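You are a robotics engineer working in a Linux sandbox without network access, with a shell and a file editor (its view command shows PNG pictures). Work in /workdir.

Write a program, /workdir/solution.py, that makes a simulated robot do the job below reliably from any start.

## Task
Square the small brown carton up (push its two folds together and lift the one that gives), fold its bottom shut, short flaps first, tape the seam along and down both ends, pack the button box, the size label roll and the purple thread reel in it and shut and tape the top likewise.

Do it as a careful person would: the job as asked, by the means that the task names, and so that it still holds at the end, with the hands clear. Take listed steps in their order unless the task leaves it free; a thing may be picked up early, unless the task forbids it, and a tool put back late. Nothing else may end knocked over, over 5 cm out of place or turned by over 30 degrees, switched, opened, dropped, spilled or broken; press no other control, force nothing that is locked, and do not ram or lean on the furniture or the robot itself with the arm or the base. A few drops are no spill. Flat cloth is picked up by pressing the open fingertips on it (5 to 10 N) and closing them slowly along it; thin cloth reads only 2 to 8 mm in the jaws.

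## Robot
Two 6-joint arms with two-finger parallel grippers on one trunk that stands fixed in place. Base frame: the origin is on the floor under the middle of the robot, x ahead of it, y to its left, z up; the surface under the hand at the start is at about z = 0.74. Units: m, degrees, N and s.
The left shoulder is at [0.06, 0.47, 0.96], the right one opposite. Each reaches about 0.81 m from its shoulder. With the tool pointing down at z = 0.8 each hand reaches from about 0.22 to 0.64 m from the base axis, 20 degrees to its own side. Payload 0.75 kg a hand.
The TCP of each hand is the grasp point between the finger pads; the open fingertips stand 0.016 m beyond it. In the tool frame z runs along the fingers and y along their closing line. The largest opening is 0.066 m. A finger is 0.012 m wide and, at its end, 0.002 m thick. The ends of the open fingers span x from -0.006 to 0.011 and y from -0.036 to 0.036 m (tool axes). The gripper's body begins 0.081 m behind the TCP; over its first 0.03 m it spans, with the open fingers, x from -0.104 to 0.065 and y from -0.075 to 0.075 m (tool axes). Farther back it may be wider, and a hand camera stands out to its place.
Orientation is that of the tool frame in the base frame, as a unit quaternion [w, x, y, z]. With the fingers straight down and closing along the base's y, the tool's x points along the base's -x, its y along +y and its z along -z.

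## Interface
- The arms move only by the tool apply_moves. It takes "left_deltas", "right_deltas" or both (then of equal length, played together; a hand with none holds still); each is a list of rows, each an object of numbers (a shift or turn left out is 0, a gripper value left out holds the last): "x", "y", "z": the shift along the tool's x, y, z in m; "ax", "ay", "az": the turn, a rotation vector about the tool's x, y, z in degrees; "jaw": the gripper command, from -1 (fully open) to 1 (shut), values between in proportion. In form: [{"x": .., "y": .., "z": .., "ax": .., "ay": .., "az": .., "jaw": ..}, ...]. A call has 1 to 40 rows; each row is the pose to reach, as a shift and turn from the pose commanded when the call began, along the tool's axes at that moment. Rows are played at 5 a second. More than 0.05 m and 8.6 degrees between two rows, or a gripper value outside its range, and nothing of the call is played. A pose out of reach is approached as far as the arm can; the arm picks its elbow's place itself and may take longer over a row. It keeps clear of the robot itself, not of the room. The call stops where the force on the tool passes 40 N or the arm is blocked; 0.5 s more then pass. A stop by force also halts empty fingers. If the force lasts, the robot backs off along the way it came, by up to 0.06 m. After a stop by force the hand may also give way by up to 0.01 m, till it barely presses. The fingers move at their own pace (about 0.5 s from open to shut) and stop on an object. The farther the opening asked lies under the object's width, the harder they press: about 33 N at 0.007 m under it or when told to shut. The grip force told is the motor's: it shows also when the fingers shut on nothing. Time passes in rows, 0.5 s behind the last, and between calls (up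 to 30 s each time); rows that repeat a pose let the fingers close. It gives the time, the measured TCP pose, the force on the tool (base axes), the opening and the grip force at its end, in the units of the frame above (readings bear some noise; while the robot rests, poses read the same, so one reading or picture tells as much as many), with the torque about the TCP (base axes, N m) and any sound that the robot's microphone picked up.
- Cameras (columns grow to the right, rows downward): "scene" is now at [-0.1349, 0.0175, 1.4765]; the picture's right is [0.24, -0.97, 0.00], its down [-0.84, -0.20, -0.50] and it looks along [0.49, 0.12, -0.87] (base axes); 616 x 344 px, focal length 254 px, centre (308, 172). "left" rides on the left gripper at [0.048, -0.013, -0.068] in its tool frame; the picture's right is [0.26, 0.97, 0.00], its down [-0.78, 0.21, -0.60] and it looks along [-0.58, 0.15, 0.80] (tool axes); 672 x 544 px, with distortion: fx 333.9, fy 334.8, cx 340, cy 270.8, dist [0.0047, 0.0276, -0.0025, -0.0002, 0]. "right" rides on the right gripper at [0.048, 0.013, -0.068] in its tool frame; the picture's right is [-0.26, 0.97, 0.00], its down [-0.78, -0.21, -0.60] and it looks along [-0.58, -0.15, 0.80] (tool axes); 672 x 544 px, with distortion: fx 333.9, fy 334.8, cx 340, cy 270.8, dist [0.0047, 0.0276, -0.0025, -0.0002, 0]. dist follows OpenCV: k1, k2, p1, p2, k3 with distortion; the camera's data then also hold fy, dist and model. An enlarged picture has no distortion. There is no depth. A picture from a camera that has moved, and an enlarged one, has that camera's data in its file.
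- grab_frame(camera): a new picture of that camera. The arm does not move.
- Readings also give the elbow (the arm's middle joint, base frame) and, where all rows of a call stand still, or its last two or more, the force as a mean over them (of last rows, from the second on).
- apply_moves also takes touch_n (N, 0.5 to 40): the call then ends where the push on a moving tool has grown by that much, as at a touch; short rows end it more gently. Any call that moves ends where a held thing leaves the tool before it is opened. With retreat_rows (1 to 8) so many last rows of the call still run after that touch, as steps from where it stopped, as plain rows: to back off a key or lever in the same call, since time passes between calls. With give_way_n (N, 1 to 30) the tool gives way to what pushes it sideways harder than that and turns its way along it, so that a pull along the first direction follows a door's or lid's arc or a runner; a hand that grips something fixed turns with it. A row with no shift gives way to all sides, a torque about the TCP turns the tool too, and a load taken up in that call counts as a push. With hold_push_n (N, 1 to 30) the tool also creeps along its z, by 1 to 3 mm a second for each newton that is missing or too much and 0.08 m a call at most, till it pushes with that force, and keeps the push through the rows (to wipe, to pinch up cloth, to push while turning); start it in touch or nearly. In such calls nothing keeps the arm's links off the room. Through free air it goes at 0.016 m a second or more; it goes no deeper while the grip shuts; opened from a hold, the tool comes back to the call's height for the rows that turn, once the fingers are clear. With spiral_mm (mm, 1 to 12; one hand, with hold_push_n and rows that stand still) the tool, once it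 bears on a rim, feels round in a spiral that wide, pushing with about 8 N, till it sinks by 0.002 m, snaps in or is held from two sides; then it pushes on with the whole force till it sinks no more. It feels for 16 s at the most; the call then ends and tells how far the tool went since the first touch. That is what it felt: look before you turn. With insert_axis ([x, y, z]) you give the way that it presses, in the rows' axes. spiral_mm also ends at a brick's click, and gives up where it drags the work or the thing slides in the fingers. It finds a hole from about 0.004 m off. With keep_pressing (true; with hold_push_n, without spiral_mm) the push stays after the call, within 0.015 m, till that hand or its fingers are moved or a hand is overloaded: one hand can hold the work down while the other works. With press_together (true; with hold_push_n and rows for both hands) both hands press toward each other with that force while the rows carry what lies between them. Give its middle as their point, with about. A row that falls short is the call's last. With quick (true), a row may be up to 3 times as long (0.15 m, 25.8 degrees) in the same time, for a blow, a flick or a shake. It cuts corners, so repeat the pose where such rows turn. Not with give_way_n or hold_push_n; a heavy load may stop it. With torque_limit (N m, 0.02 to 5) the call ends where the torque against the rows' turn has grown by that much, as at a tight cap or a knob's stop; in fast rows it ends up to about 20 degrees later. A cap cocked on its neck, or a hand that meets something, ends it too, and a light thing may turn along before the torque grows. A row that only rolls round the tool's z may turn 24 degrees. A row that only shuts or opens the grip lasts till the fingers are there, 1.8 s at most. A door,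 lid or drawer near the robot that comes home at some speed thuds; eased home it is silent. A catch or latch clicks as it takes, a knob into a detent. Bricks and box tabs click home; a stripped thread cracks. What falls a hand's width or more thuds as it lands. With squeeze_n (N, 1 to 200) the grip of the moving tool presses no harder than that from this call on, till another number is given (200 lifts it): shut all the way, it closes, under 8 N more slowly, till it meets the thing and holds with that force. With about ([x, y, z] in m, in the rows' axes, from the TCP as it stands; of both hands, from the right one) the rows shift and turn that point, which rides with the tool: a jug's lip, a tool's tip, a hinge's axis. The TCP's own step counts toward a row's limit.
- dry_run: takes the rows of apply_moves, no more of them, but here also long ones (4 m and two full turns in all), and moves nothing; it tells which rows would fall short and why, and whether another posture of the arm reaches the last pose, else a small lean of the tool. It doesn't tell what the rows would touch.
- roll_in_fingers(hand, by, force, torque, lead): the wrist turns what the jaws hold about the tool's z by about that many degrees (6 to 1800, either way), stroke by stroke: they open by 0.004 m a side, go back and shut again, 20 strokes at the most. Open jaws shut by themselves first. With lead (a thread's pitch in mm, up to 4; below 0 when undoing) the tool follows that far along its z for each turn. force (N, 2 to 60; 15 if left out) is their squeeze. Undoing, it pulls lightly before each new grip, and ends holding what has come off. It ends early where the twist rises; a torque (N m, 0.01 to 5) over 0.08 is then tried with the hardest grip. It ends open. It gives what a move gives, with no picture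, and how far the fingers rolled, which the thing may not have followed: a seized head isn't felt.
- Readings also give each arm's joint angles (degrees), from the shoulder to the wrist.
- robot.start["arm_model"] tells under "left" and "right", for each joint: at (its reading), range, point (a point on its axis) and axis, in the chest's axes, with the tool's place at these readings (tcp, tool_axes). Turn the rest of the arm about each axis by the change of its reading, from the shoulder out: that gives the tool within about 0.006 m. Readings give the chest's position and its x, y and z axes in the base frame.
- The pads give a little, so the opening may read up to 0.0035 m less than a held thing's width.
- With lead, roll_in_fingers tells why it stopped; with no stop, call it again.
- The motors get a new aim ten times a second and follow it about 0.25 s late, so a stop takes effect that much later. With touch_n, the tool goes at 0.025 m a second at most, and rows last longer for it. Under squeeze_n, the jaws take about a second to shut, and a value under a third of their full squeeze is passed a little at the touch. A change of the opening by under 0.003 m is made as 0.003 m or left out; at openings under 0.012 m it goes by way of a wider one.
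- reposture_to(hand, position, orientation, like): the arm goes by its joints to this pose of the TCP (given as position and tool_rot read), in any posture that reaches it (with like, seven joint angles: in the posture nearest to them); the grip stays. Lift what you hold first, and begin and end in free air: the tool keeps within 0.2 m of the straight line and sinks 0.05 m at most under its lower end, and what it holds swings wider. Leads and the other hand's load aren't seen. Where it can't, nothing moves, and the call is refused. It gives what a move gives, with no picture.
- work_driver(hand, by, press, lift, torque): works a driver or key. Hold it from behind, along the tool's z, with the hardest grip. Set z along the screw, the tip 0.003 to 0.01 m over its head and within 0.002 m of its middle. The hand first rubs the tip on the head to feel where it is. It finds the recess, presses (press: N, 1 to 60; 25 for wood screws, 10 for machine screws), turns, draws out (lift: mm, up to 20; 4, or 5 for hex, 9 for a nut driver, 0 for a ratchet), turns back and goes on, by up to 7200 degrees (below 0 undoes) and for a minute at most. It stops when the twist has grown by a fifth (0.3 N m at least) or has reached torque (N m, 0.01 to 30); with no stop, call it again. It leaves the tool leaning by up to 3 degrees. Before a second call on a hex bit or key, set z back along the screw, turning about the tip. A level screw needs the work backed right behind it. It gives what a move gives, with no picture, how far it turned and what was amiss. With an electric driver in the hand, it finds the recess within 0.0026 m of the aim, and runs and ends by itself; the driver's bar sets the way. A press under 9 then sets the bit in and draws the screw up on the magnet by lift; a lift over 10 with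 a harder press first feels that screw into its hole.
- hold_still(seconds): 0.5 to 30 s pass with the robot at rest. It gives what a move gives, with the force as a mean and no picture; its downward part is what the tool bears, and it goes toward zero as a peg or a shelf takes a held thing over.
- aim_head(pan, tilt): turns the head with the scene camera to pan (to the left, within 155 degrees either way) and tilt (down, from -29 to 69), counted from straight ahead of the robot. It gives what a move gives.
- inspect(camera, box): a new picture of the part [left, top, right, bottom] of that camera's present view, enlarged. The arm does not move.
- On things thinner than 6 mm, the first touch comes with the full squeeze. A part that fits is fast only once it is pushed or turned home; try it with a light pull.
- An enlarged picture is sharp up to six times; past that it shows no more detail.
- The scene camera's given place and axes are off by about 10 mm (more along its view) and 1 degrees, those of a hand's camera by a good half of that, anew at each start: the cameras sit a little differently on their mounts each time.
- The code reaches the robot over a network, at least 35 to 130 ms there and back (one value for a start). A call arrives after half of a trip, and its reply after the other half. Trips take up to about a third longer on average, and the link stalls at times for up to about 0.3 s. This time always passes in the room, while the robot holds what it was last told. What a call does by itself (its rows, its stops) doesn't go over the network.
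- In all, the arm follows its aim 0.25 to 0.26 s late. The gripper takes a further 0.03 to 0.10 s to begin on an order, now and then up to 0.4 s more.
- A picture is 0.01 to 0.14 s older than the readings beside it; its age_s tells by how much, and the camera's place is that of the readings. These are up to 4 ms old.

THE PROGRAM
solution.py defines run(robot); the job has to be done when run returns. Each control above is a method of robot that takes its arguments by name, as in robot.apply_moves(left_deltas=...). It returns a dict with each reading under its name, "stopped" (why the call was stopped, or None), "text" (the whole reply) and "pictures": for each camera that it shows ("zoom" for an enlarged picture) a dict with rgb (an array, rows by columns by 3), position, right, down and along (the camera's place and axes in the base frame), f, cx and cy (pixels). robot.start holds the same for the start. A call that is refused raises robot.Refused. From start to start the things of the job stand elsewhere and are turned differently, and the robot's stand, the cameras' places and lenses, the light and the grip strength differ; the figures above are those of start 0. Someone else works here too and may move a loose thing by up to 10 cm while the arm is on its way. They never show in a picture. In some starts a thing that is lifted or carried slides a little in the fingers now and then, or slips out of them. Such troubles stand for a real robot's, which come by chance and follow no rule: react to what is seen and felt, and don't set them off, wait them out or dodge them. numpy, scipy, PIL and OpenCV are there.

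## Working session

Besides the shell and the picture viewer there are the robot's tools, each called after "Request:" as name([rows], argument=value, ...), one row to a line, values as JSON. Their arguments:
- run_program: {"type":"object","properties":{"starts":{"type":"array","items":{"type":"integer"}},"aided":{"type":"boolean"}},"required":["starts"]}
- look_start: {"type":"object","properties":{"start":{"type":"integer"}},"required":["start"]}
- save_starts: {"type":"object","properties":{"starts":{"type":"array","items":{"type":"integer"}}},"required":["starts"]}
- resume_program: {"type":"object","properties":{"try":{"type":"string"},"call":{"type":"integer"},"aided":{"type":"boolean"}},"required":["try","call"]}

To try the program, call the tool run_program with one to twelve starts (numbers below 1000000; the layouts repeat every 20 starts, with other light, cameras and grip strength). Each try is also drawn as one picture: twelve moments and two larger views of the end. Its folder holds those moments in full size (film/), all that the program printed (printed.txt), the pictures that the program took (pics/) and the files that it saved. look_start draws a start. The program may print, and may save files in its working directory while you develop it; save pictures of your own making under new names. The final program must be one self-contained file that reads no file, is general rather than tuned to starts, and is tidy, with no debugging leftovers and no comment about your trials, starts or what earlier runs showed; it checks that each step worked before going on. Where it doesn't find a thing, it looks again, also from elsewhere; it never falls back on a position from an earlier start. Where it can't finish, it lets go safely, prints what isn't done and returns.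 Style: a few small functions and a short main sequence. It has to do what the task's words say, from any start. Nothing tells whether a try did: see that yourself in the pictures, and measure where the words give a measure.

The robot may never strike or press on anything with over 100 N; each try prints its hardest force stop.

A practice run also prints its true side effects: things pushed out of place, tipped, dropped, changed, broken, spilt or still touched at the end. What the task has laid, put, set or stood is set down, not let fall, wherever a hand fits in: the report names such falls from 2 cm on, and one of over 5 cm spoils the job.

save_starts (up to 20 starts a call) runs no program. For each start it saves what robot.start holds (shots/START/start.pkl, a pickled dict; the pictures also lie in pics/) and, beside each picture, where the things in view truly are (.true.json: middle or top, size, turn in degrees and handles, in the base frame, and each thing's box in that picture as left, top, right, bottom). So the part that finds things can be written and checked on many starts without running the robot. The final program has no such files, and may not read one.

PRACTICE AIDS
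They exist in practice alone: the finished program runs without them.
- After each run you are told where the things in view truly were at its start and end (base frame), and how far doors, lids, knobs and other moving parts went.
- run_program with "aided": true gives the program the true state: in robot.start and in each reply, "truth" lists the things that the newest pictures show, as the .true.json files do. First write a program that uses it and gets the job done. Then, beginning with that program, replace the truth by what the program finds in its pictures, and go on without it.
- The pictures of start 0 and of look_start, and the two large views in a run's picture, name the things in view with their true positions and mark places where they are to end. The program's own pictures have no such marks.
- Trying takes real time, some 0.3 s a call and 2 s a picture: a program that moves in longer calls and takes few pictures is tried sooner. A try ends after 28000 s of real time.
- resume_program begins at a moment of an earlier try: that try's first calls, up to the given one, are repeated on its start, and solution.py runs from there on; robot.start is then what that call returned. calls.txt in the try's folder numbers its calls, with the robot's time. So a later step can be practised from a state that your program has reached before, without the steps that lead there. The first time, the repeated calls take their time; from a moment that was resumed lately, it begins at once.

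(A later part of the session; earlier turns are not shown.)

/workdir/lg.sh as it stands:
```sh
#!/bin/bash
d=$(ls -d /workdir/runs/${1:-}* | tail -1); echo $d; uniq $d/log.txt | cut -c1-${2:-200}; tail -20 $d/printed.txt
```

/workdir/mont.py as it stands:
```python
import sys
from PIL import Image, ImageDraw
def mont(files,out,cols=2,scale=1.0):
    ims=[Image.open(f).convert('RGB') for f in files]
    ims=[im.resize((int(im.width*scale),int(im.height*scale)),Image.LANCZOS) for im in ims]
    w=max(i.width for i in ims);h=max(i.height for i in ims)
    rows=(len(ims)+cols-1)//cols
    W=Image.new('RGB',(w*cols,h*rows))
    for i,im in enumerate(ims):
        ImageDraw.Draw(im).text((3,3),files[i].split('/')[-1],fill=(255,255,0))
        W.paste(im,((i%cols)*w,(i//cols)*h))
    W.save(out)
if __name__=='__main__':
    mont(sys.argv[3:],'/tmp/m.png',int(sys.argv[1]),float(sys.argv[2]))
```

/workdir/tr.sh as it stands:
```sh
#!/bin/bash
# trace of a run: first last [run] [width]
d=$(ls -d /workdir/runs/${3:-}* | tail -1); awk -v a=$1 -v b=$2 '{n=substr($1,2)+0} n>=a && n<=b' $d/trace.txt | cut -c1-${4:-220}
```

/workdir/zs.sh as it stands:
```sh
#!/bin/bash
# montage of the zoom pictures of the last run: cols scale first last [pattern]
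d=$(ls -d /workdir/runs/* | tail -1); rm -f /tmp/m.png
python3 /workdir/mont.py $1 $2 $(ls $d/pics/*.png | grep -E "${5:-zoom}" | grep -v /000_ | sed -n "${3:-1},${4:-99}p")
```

```bash
cd /workdir; ./lg.sh | head -60; ./tr.sh 185 275 "" 175 | grep -v "park\|look\|travel\|settle"; ./zs.sh 4 0.6 1 12
```

```text
/workdir/runs/056_start6
== 7 fold_long_flaps #184 t=468
    box #185 (396 -130) yaw -41.9 angle 85.1 flaps [0. 0.] err (-2 2) 0.1 true angle 89.0
    box #195 (366 -167) yaw -40.4 angle 85.2 flaps [ 0. 55.] err (-1 3) 0.6 true angle 87.5
     true (350 -183 854) yaw -41.0 tilt 90 z [0.806, 0.902];babof=11.7 batf=1.7 baw=92.0 fbof=14.3 ftf=-1.3 lbof=88.2 lw=88.0 rbof=86.4 rtf=-1.2 rw=88.0
== 8 take_gun #207 t=563
    the tape gun (441 -488) 10 err (3 1)
     true (350 -183 854) yaw -41.0 tilt 90 z [0.806, 0.902];babof=11.7 batf=1.7 baw=92.0 fbof=14.3 ftf=-1.3 lbof=88.2 lw=88.0 rbof=86.4 rtf=-1.2 rw=88.0
== 9 tape_seam #217 t=596
    box #218 (394 -132) yaw -40.5 angle 83.7 flaps [15. 11.] err (-2 2) 0.5 true angle 88.0
     true (243 370 958) yaw -40.0 tilt 93 z [0.86, 1.057];babof=52.2 batf=6.2 baw=90.5 fbof=-2.2 lbof=88.1 ltf=1.3 lw=89.5 rbof=87.0 rtf=-1.2 rw=89.5
== 10 put_gun_back #250 t=689
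     true (242 371 957) yaw -39.0 tilt 93 z [0.859, 1.056];babof=52.2 batf=6.1 baw=90.9 fbof=-2.2 lbof=88.1 ltf=1.2 lw=89.1 rbof=87.3 rtf=-1.0 rw=89.1
== 11 turn_over #264 t=735
Traceback (most recent call last):
  File "solution.py", line 1226, in run_steps
    step(rig); tr()
    ~~~~^^^^^
  File "solution.py", line 1136, in turn_over
    box, arms = see_box(rig), (rig.left, rig.right)
                ~~~~~~~^^^^^
  File "solution.py", line 1234, in g
    r = f(*a, **k); after(r, *a, **k); return r
  File "solution.py", line 776, in see_box
    raise Failed('the carton was lost from sight')
<run_path>.Failed: the carton was lost from sight

     true (242 371 957) yaw -39.0 tilt 93 z [0.859, 1.056];babof=52.2 batf=6.1 baw=90.9 fbof=-2.2 lbof=88.1 ltf=1.2 lw=89.1 rbof=87.3 rtf=-1.0 rw=89.1
#187 t476 bend_flap994<fold_long1027 |R (443 -86 933) e(-2 -1 -12) F(15 14 2) w45
#189 t480 grip231<bend_flap996 |R (444 -85 945) e(0 0 0) F(-13 -13 -5) w2 || (351 -185 857) y-41 t90 z(809 906) lbof=88 lw=89 rbof=86
#190 t486 bend_flap997<fold_long1027 |R (403 -134 890) e(-1 -3 3) F(-7 -8 -1) w40 || (321 -218 854) y-41 t90 z(806 902) babof=12 lbof=88 lw=88 rbof=86
#191 t501 wait275<fold_long1028
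#192 t505 fold_long1029<fold_long1036 |R (404 -133 968) e(0 -2 1) F(1 1 -4) w40
#198 t523 bend_flap994<fold_long1027 |R (317 -215 941) e(-1 -1 -4) F(0 1 4) w45
#201 t527 grip231<bend_flap996 |R (319 -214 945) e(0 0 0) F(-2 -1 0) w2 || (321 -218 854) y-40 t90 z(806 902) babof=12 lbof=88 lw=87 rbof=86
#202 t533 bend_flap997<fold_long1027 |R (359 -167 887) e(0 0 0) F(7 8 -1) w40 || (350 -183 854) y-41 t90 z(806 902) babof=12 fbof=14 lbof=88 lw=88 rbof=86
#203 t549 wait275<fold_long1028
#204 t552 fold_long1029<fold_long1036 |R (360 -167 966) e(1 -1 -2) F(0 0 -5) w40
#212 t579 take_gun1069 |R (495 -478 747) e(-4 0 -4) F(-5 0 6) w66
#214 t584 grip231<take_gun1071 |R (500 -478 752) e(1 0 1) F(2 -1 0) w22
#215 t586 take_gun1073 |R (494 -478 822) e(-4 0 -9) F(1 -1 -9) w22
#223 t610 hold_down1097<tape_seam1111 |L (351 -99 897) e(-1 -3 11) F(1 -4 6) w66 || (412 -144 854) y-20 t91 z(806 902) babof=90 batf=12 lbof=101 lw=87 rbof=90
#224 t613 tape_seam1113 |R (499 -201 1113) e(-4 0 -18) F(-9 -5 -10) w22 || (412 -143 854) y-20 t91 z(806 902) babof=90 batf=12 lbof=102 lw=87 rbof=90
#225 t615 roll1109<tape_seam1114 |R (511 -212 1017) e(-4 -1 -15) F(1 0 0) w22 || (412 -143 854) y-20 t91 z(806 902) babof=90 batf=13 lbof=102 lw=87 rbof=90
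#228 t619 roll1109<tape_seam1116 |R (505 -199 1031) e(19 -12 -1) F(15 0 -4) w22 || (411 -143 854) y-20 t91 z(806 902) babof=90 batf=13 lbof=102 lw=87 rbof=90
#229 t622 roll1109<tape_seam1117 |R (507 -198 1065) e(15 -6 -6) F(-2 -2 -10) w22 || (405 -135 854) y-22 t90 z(806 902) babof=90 batf=9 lbof=103 lw=87 rbof=90
#230 t626 roll1109<tape_seam1118 |R (501 -194 1083) e(21 -13 1) F(12 1 -2) w22 || (401 -125 854) y-22 t90 z(806 902) babof=89 batf=9 lbof=103 lw=87 rbof=90
#231 t629 roll1109<tape_seam1119 |R (486 -184 1082) e(42 -33 7) F(20 -1 1) w23 || (390 -109 855) y-16 t90 z(806 905) babof=89 batf=6 lbof=97 lw=87 rbof=90
#232 t633 let_up1101<tape_seam1120 |L (333 -99 938) e(-19 -3 -18) F(-8 5 -8) w66 || (373 -109 888) y-15 t98 z(823 953) babof=53 batf=6 lbof=89 lw=87 rbof=89
#233 t634 let_up1102<tape_seam1120 |L (302 11 961) e(1 -2 5) F(5 -8 -2) w66 || (334 -25 891) y-22 t110 z(845 937) babof=53 batf=6 lbof=88 lw=87 rbof=88
#234 t640 roll1109<tape_seam1121 |R (371 -79 1059) e(9 1 -1) F(0 -4 -3) w22
#235 t644 roll1109<tape_seam1121 |R (333 -46 1052) e(9 2 -1) F(-2 -9 -6) w22
#241 t657 hold_down1097<tape_seam1122 |L (447 -173 948) e(4 -5 62) F(3 -2 17) w2 || (443 -239 869) y-90 t90 z(804 935) babof=52 batf=8 fbof=2 lbof=88 lw=90 rbof=87
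#242 t663 roll1109<tape_seam1123 |R (254 22 1046) e(10 2 -1) F(1 -11 -5) w22 || (443 -240 869) y-90 t90 z(804 934) babof=52 batf=8 lbof=88 lw=90 rbof=87
#243 t666 roll1109<tape_seam1124 |R (262 15 1020) e(9 3 -3) F(0 13 -5) w22
#244 t669 roll1109<tape_seam1125 |R (264 12 990) e(9 1 0) F(-1 1 1) w22
#245 t675 roll1109<tape_seam1126 |R (302 -19 1007) e(10 2 -1) F(3 13 -5) w22
#246 t678 let_up1101<tape_seam1127 |L (444 -169 963) e(0 0 7) F(-7 8 0) w2 || (434 -232 882) y-91 t95 z(819 945) babof=52 batf=6 lbof=88 lw=90 rbof=87
#247 t680 let_up1102<tape_seam1127 |L (393 -59 966) e(0 0 10) F(10 -9 -3) w2 || (385 -124 885) y-91 t95 z(822 948) babof=52 batf=6 fbof=-2 lbof=88 lw=90 rbof=87
#250 t689 roll1109<tape_seam1129 |R (274 7 1132) e(10 4 -2) F(-1 -11 -10) w22 || (243 370 958) y-40 t93 z(860 1057) babof=52 batf=6 fbof=-2 lbof=88 lw=90 rbof=87
#251 t693 put_gun_b1082 |R (431 -445 1126) e(10 3 1) F(-6 3 -8) w22 || (243 370 958) y-40 t93 z(859 1057) babof=52 batf=6 fbof=-2 lbof=88 lw=90 rbof=87
#255 t712 put_gun_b1084 |R (489 -478 772) e(-9 0 -9) F(-3 -1 3) w22
#258 t716 put_gun_b1086 |R (501 -477 754) e(3 1 3) F(-5 0 4) w22 || (242 371 957) y-39 t93 z(859 1056) babof=52 batf=6 fbof=-2 lbof=88 lw=89 rbof=87
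#259 t718 grip231<put_gun_b1087 |R (504 -478 754) e(5 0 4) F(-5 -1 2) w66
#260 t720 put_gun_b1089 |R (504 -478 836) e(5 0 5) F(1 0 -4) w66
#267 t737 wait275
```

View /tmp/m.png

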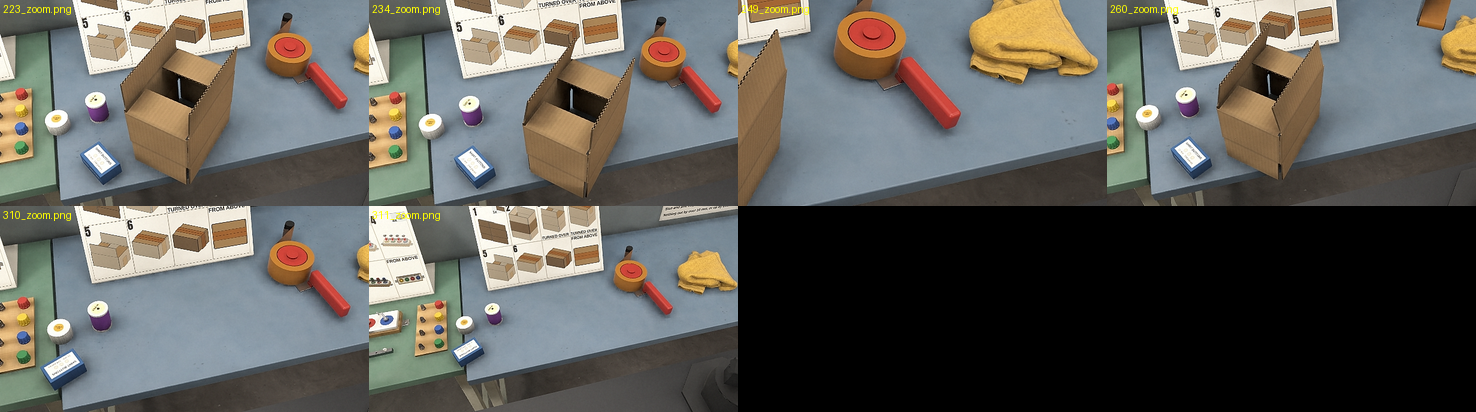

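```bash
cd /workdir && ls && wc -l src/*.py && cat build.sh
```

```text
build.sh
dev
fake.py
fake2.py
heard.py
lg.sh
lib.py
mk.sh
mont.py
ortho.py
pics
runs
shots
solution.py
src
start0
t
tr.sh
zs.sh
  348 src/a_arm.py
  300 src/b_see.py
  137 src/c_cal.py
  189 src/d_square.py
  186 src/e_shut.py
 1160 total
#!/bin/bash
# ./build.sh dev/xN.py [run:step]  -> solution.py with the debug layer;  ./build.sh -> final
cd /workdir; cat src/*.py > solution.py
[ -z "$1" ] && exit
cat dev/zdbg.py $1 >> solution.py
if [ -n "$2" ]; then d=$(ls -d runs/${2%%:*}* | head -1); l=$(grep "^${2##*:} " $d/ck.txt | tail -1); set -- $l; echo "RESUME = ($1, '$3')" >> solution.py; echo "resume $(basename $d) call $2"; fi
```

```bash
cd /workdir && cat src/a_arm.py
```

```text
"""Squares up a flat carton, tapes its bottom, packs three things in it and tapes it shut.

All poses are those of the fingertips, in the base frame: (position, tool axes, jaw opening).
The scene camera and the arms' joint offsets are calibrated against each other at the start.
"""
from dataclasses import dataclass, replace
from itertools import product

import cv2
import numpy as np
from scipy.optimize import least_squares, minimize
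from scipy.spatial.transform import Rotation

X, Y, Z = np.eye(3)
TABLE = 0.74
DECK_EDGE, DECK_TOP = 0.176, 0.845
OPEN, SHUT = 0.066, 0.0
TCP_TO_TIP = 0.016


class Failed(Exception):
    """A step that could not be done."""


# ---------------------------------------------------------------- geometry

def sin(degrees):
    return np.sin(np.radians(degrees))


def cos(degrees):
    return np.cos(np.radians(degrees))


def norm(vector):
    return float(np.linalg.norm(vector))


def unit(vector):
    return np.asarray(vector, float) / norm(vector)


def heading(yaw):
    return np.array([cos(yaw), sin(yaw), 0.0])


def yaw_of(vector):
    return float(np.degrees(np.arctan2(vector[1], vector[0])))


def wrap(angle, period=360):
    return (angle + period / 2) % period - period / 2


def at_height(point, z):
    return np.array([point[0], point[1], z], float)


def rot(axis, degrees):
    return Rotation.from_rotvec(unit(axis) * np.radians(degrees)).as_matrix()


def turn_between(first, second):
    """The rotation vector, in degrees and in the axes of the first, that leads to the second."""
    return np.degrees(Rotation.from_matrix(first.T @ second).as_rotvec())


def frame(fingers, closing):
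    """Tool axes with the fingers along a direction and the closing line as near to another as can be."""
    z = unit(fingers)
    y = unit(closing - z * (z @ closing))
    return np.column_stack([np.cross(y, z), y, z])


def aim(yaw, pitch):
    """Tool axes with the fingers toward yaw, pitched down, the closing line level and the big camera on top."""
    return frame(cos(pitch) * heading(yaw) - sin(pitch) * Z, heading(yaw + 90))


def cuboid(xs, ys, zs):
    return np.array(list(product(xs, ys, zs)), float)


def cylinder(radius, heights, x=0.0, y=0.0):
    return np.array([[x + radius * cos(a), y + radius * sin(a), z] for z in heights for a in range(0, 360, 15)])


HAND_HULL = np.vstack([cuboid((-0.006, 0.006), (-0.002, 0.002), (0,)),
                       cuboid((-0.028, 0.028), (-0.075, 0.075), (-0.097, -0.116)),
                       cuboid((0.065,), (-0.028, 0.028), (-0.084, -0.116)),
                       cuboid((-0.11,), (-0.035, 0.035), (-0.116, -0.156))])


# ---------------------------------------------------------------- arms

class Arm:
    """One arm: its kinematics, the pose that it is meant to have and the pose that it was last sent."""
    UPPER, FORE, HAND, KINK, REACH = 0.30594, 0.3, 0.21575, 11.25, 0.602
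    LIMITS = np.array([[-175, 175], [-104, 70], [2, 178], [-175, 175], [8, 126], [-175, 175]], float)
    FRICTION = np.array([0.18, 0.62, 0.4, 0.2, 0.15, 0.22])
    DROOP = np.array([0, 0.5, 0, 0, 0, 0])
    ELBOW_FLEX = 3.5

    def __init__(self, rig, name):
        self.rig, self.name = rig, name
        self.side = 1 if name == 'left' else -1
        self.shoulder = np.array([0.06, 0.47 * self.side, 0.96])
        self.offsets = np.zeros(6)
        self.hull = HAND_HULL
        self.jaw = OPEN
        self.adopt()

    def links(self, q):
        """The level direction of the arm's plane, and the forearm's axes."""
        out = heading(-self.side * q[0])
        fore, across = sin(q[1] + q[2]) * out + cos(q[1] + q[2]) * Z, np.cross(Z, out)
        return out, np.column_stack([np.cross(across, fore), across, fore])

    def forward(self, q):
        out, fore = self.links(q)
        wrist = [-self.side * q[3], q[4], -self.side * q[5]]
        axes = fore @ Rotation.from_euler('ZYZ', wrist, degrees=True).as_matrix()
        elbow = self.shoulder + self.UPPER * (sin(q[1] + self.KINK) * out + cos(q[1] + self.KINK) * Z)
        return elbow + self.FORE * fore[:, 2] + self.HAND * axes[:, 2], axes

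    def inverse(self, p, R, near=None):
        """Joint angles for a pose, or for the nearest one in reach; without near, the wrist is not flipped."""
        d = p - self.HAND * R[:, 2] - self.shoulder
        span = min(norm(d), self.REACH)
        slope = np.degrees(np.arctan2(np.hypot(d[0], d[1]), d[2]))
        upper, fore = (np.degrees(np.arccos((a * a + span * span - b * b) / (2 * a * span)))
                       for a, b in ((self.UPPER, self.FORE), (self.FORE, self.UPPER)))
        arm = [-self.side * yaw_of(d), slope - upper - self.KINK, upper + fore + self.KINK]
        M = self.links(arm)[1].T @ R
        q = np.array([*arm, -self.side * yaw_of(M[:, 2]), np.degrees(np.arccos(np.clip(M[2, 2], -1, 1))),
                      -self.side * yaw_of(M[2] * [-1, 1, 0])])
        if near is None:
            return q
        flipped = q * [1, 1, 1, 1, -1, 1] + [0, 0, 0, 180, 0, 180]
        return near + min((wrap(k - near) for k in (q, flipped)), key=norm)

    def error(self, q):
        """By how much the true joint angles exceed their readings."""
        out, fore = self.links(q)
        lever = out @ (self.FORE * fore[:, 2] + self.HAND * self.forward(q)[1][:, 2])
        return self.offsets + [0, 0, self.ELBOW_FLEX * (lever - 0.36), 0, 0, 0]

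    def margin(self, poses):
        """How easily a path is followed: the least room, in degrees or mm, to a joint limit or to full stretch."""
        q = np.degrees(np.unwrap(np.radians([self.inverse(p, R) for p, R, *_ in poses]), axis=0))
        stretch = max(norm(p - self.HAND * R[:, 2] - self.shoulder) for p, R, *_ in poses)
        return min((q - self.LIMITS[:, 0]).min(), (self.LIMITS[:, 1] - q).min(), 1000 * (self.REACH - stretch))

    def lowest(self, p, R):
        return p[2] + (self.hull @ R[2]).min()

    def deck_room(self, p, R):
        """How far the hand keeps off the robot's deck, as the robot itself reckons it."""
        q = self.inverse(p, R)
        p, R = self.forward(q - self.error(q))
        corners = p + self.hull @ R.T
        return np.maximum(corners[:, 0] - DECK_EDGE, corners[:, 2] - DECK_TOP).min()

    def reading(self, name):
        return self.rig.last[f'{self.name}_{name}']

    def read_joints(self):
        w, x, y, z = self.reading('tool_rot')
        R = Rotation.from_quat([x, y, z, w]).as_matrix()
        coarse = np.delete(self.reading('joint angles'), 2)
        return self.inverse(np.array(self.reading('position')) + TCP_TO_TIP * R[:, 2], R, coarse)

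    def where(self, point=(0, 0, 0)):
        """Where a point that rides with the tool truly is."""
        q = self.read_joints()
        p, R = self.forward(q + self.error(q))
        return p + R @ point

    def raw(self, q):
        """The TCP pose that the motors read at these motor angles."""
        p, R = self.forward(q)
        return p - TCP_TO_TIP * R[:, 2], R

    def adopt(self):
        """Takes the measured pose as the one meant, as the robot does after a stop."""
        q = self.read_joints()
        self.q, self.sent = q + self.error(q), self.raw(q)
        self.p, self.R = self.forward(self.q)
        self.bias, self.sliding, self.in_step = np.zeros(3), np.zeros(6), False

    def command(self, p, R, jaw):
        """Makes a pose the one meant and gives what to send for it, allowing for offsets, droop and friction."""
        q = self.inverse(p + self.bias, R, self.q)
        self.sliding = np.clip(self.sliding + (q - self.q) / 0.08, -1, 1)
        self.p, self.R, self.jaw, self.q = p, R, jaw, q
        motor = q - self.error(q) - self.DROOP + self.FRICTION * self.sliding
        motor[2] = max(motor[2], 18.0)
        return self.raw(motor)

    def row(self, start, pose, jaw):
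        values = (*(start[1].T @ (pose[0] - start[0])), *turn_between(start[1], pose[1]), 1 - 2 * jaw / OPEN)
        return dict(zip(('x', 'y', 'z', 'ax', 'ay', 'az', 'jaw'), map(float, values)))

    def move(self, p=None, R=None, jaw=None, **options):
        return self.rig.move({self: [(p, R, jaw)]}, **options)

    def shift(self, by, **options):
        return self.move(self.p + by, **options)

    def follow(self, path, **options):
        return self.rig.move({self: path}, **options)

    def creep(self, points):
        """Goes through points that lie close together, correcting its aim at each."""
        for p in points:
            self.move(p, step=0.003)
            self.bias = self.bias + 0.8 * (self.p - self.where())

    def feel(self):
        """Lowers the hand till it touches, twice at the same height, and gives that height."""
        for _ in range(4):
            height = self.p[2]
            if not self.shift(-0.03 * Z, step=0.003, touch_n=12) and self.p[2] > height - 0.002:
                return self.p[2]
        raise Failed('nothing was felt under the hand')

    def grip(self, jaw, slowly=False):
        """Sets the opening; slowly, in steps from the present width."""
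        width = self.reading('width')
        steps = max(1, int(abs(jaw - width) / 0.005)) if slowly else 1
        if not self.follow([(None, None, float(w)) for w in np.linspace(min(width, OPEN), jaw, steps + 1)[1:].clip(0, OPEN)]):
            self.move(jaw=jaw)


def fill_in(arm, path):
    """The way points of a path, behind the arm's present pose, with what is left out kept from before."""
    poses = [(arm.p, arm.R, arm.jaw)]
    for point in path:
        point = tuple(point) + (None,) * (3 - len(point))
        poses.append(tuple(old if new is None else new for new, old in zip(point, poses[-1])))
    return poses


def subdivide(paths, step, turn):
    """Cuts the arms' paths alike into rows that shift and turn no more than step and turn."""
    full = {arm: fill_in(arm, path) for arm, path in paths.items()}
    rows = {arm: [] for arm in paths}
    for k in range(len(next(iter(paths.values())))):
        legs = {arm: (poses[k + 1][0] - poses[k][0], turn_between(poses[k][1], poses[k + 1][1])) for arm, poses in full.items()}
        count = int(max(max(norm(d) / step, norm(r) / turn) for d, r in legs.values()) + 0.999) or 1
        for arm, (d, r) in legs.items():
            (p, R, _), jaw = full[arm][k], full[arm][k + 1][2]
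            rows[arm] += [(p + d * t, R @ Rotation.from_rotvec(np.radians(r) * t).as_matrix(), jaw)
                          for t in np.arange(1, count + 1) / count]
    return rows


class Rig:
    """The robot: both arms, the scene camera and what was heard."""
    PARK = {'left': np.array([0.27, 0.36, 1.06]), 'right': np.array([0.27, -0.54, 1.06])}

    def __init__(self, robot):
        self.robot, self.last, self.heard = robot, robot.start, ''
        self.left, self.right = Arm(self, 'left'), Arm(self, 'right')
        self.camera_error, self.colour_gain, self.scene = np.zeros(6), np.ones(3), robot.start['pictures']['scene']

    def call(self, name, **arguments):
        reply = getattr(self.robot, name)(**arguments)
        if 'left_position' in reply:
            self.last = reply
        self.heard += str(reply.get('heard') or '')
        return reply

    def wait(self, seconds):
        self.call('hold_still', seconds=seconds)

    def move(self, paths, step=0.03, turn=5.5, **options):
        """Plays {arm: [pose, ...]} for one arm or both together; tells whether it ran to its end."""
        rows = subdivide(paths, step, turn)
        for first in range(0, len(next(iter(rows.values()))), 28):
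            deltas = {}
            for arm, poses in rows.items():
                start = arm.sent
                deltas[f'{arm.name}_deltas'] = []
                for p, R, jaw in poses[first:first + 28]:
                    arm.sent = arm.command(p, R, jaw)
                    deltas[f'{arm.name}_deltas'].append(arm.row(start, arm.sent, jaw))
            reply = self.call('apply_moves', **deltas, **options)
            if reply['stopped'] or 'out of reach' in reply['text']:
                for arm in rows:
                    arm.adopt()
                return False
        return True

    def settle(self, *arms, point=(0, 0, 0), within=0.0015):
        """Corrects the aim of hands in free air till they stand where they are meant to."""
        for _ in range(4):
            misses = {arm: arm.p + arm.R @ point - arm.where(point) for arm in arms}
            misses = {arm: miss for arm, miss in misses.items() if norm(miss) > within}
            if not misses:
                return
            for arm, miss in misses.items():
                arm.bias = arm.bias + 0.8 * miss * min(1, 0.015 / norm(miss))
            self.move({arm: [()] for arm in misses})

    def travel(self, goals):
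        """Goes by the joints to {arm: pose} through free air, no lower than the lower end."""
        ends = {arm: arm.inverse(*goal[:2]) for arm, goal in goals.items()}
        count = 1 + int(max(np.abs(q - arm.q).max() for arm, q in ends.items()) / 4)
        paths = {}
        for arm, q in ends.items():
            poses = [arm.forward(k) for k in np.linspace(arm.q, q, count + 1)]
            floor = min(arm.lowest(*poses[0]), arm.lowest(*poses[-1]))
            paths[arm] = [(p + max(0, floor - arm.lowest(p, R)) * Z, R, *goals[arm][2:]) for p, R in poses[1:]]
            arm.bias = np.zeros(3)
        if not self.move(paths):
            raise Failed('an arm was held up on its way')

    def park(self, *arms, clear=0.99):
        """Lifts the hands to a clear height and takes them out of the camera's view."""
        self.move({arm: [(arm.p + max(0, min(0.14, clear - arm.lowest(arm.p, arm.R))) * Z,)] for arm in arms})
        self.travel({arm: (self.PARK[arm.name], aim(-40 * arm.side, 75)) for arm in arms})
        for arm in arms:
            if not arm.in_step:
                x, y, z, w = map(float, Rotation.from_matrix(arm.sent[1]).as_quat())
                self.call('reposture_to', hand=arm.name, position=arm.sent[0].tolist(), orientation=[w, x, y, z],
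                          like=np.insert(arm.q, 2, 0).tolist())
                arm.in_step = True

    def turn_head(self, pan):
        """Turns the head, and with it the camera's error."""
        self.call('aim_head', pan=pan, tilt=52)
        pictures = self.scene, self.call('grab_frame', camera='scene')['pictures']['scene']
        before, after = (np.array([picture[k] for k in ('right', 'down', 'along')]) for picture in pictures)
        self.scene, self.camera_error = pictures[1], (self.camera_error.reshape(2, 3) @ before.T @ after).ravel()

    def overview(self, pan):
        self.turn_head(pan)
        return self.look(at_height(0.56 * heading(pan) - 0.1 * X, TABLE), 0.5)

    def look(self, point, half_width):
        """An enlarged picture of the scene round a point."""
        whole = View(self.scene, self.camera_error, self.colour_gain)
        half = whole.f * half_width / norm(point - whole.origin) * np.array([1, 0.56])
        middle = np.clip(whole.project(point), half, whole.val.shape[::-1] - half)
        box = [int(k) for k in (*(middle - half), *(middle + half))]
        return View(self.call('inspect', camera='scene', box=box)['pictures']['zoom'], self.camera_error, self.colour_gain)
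```

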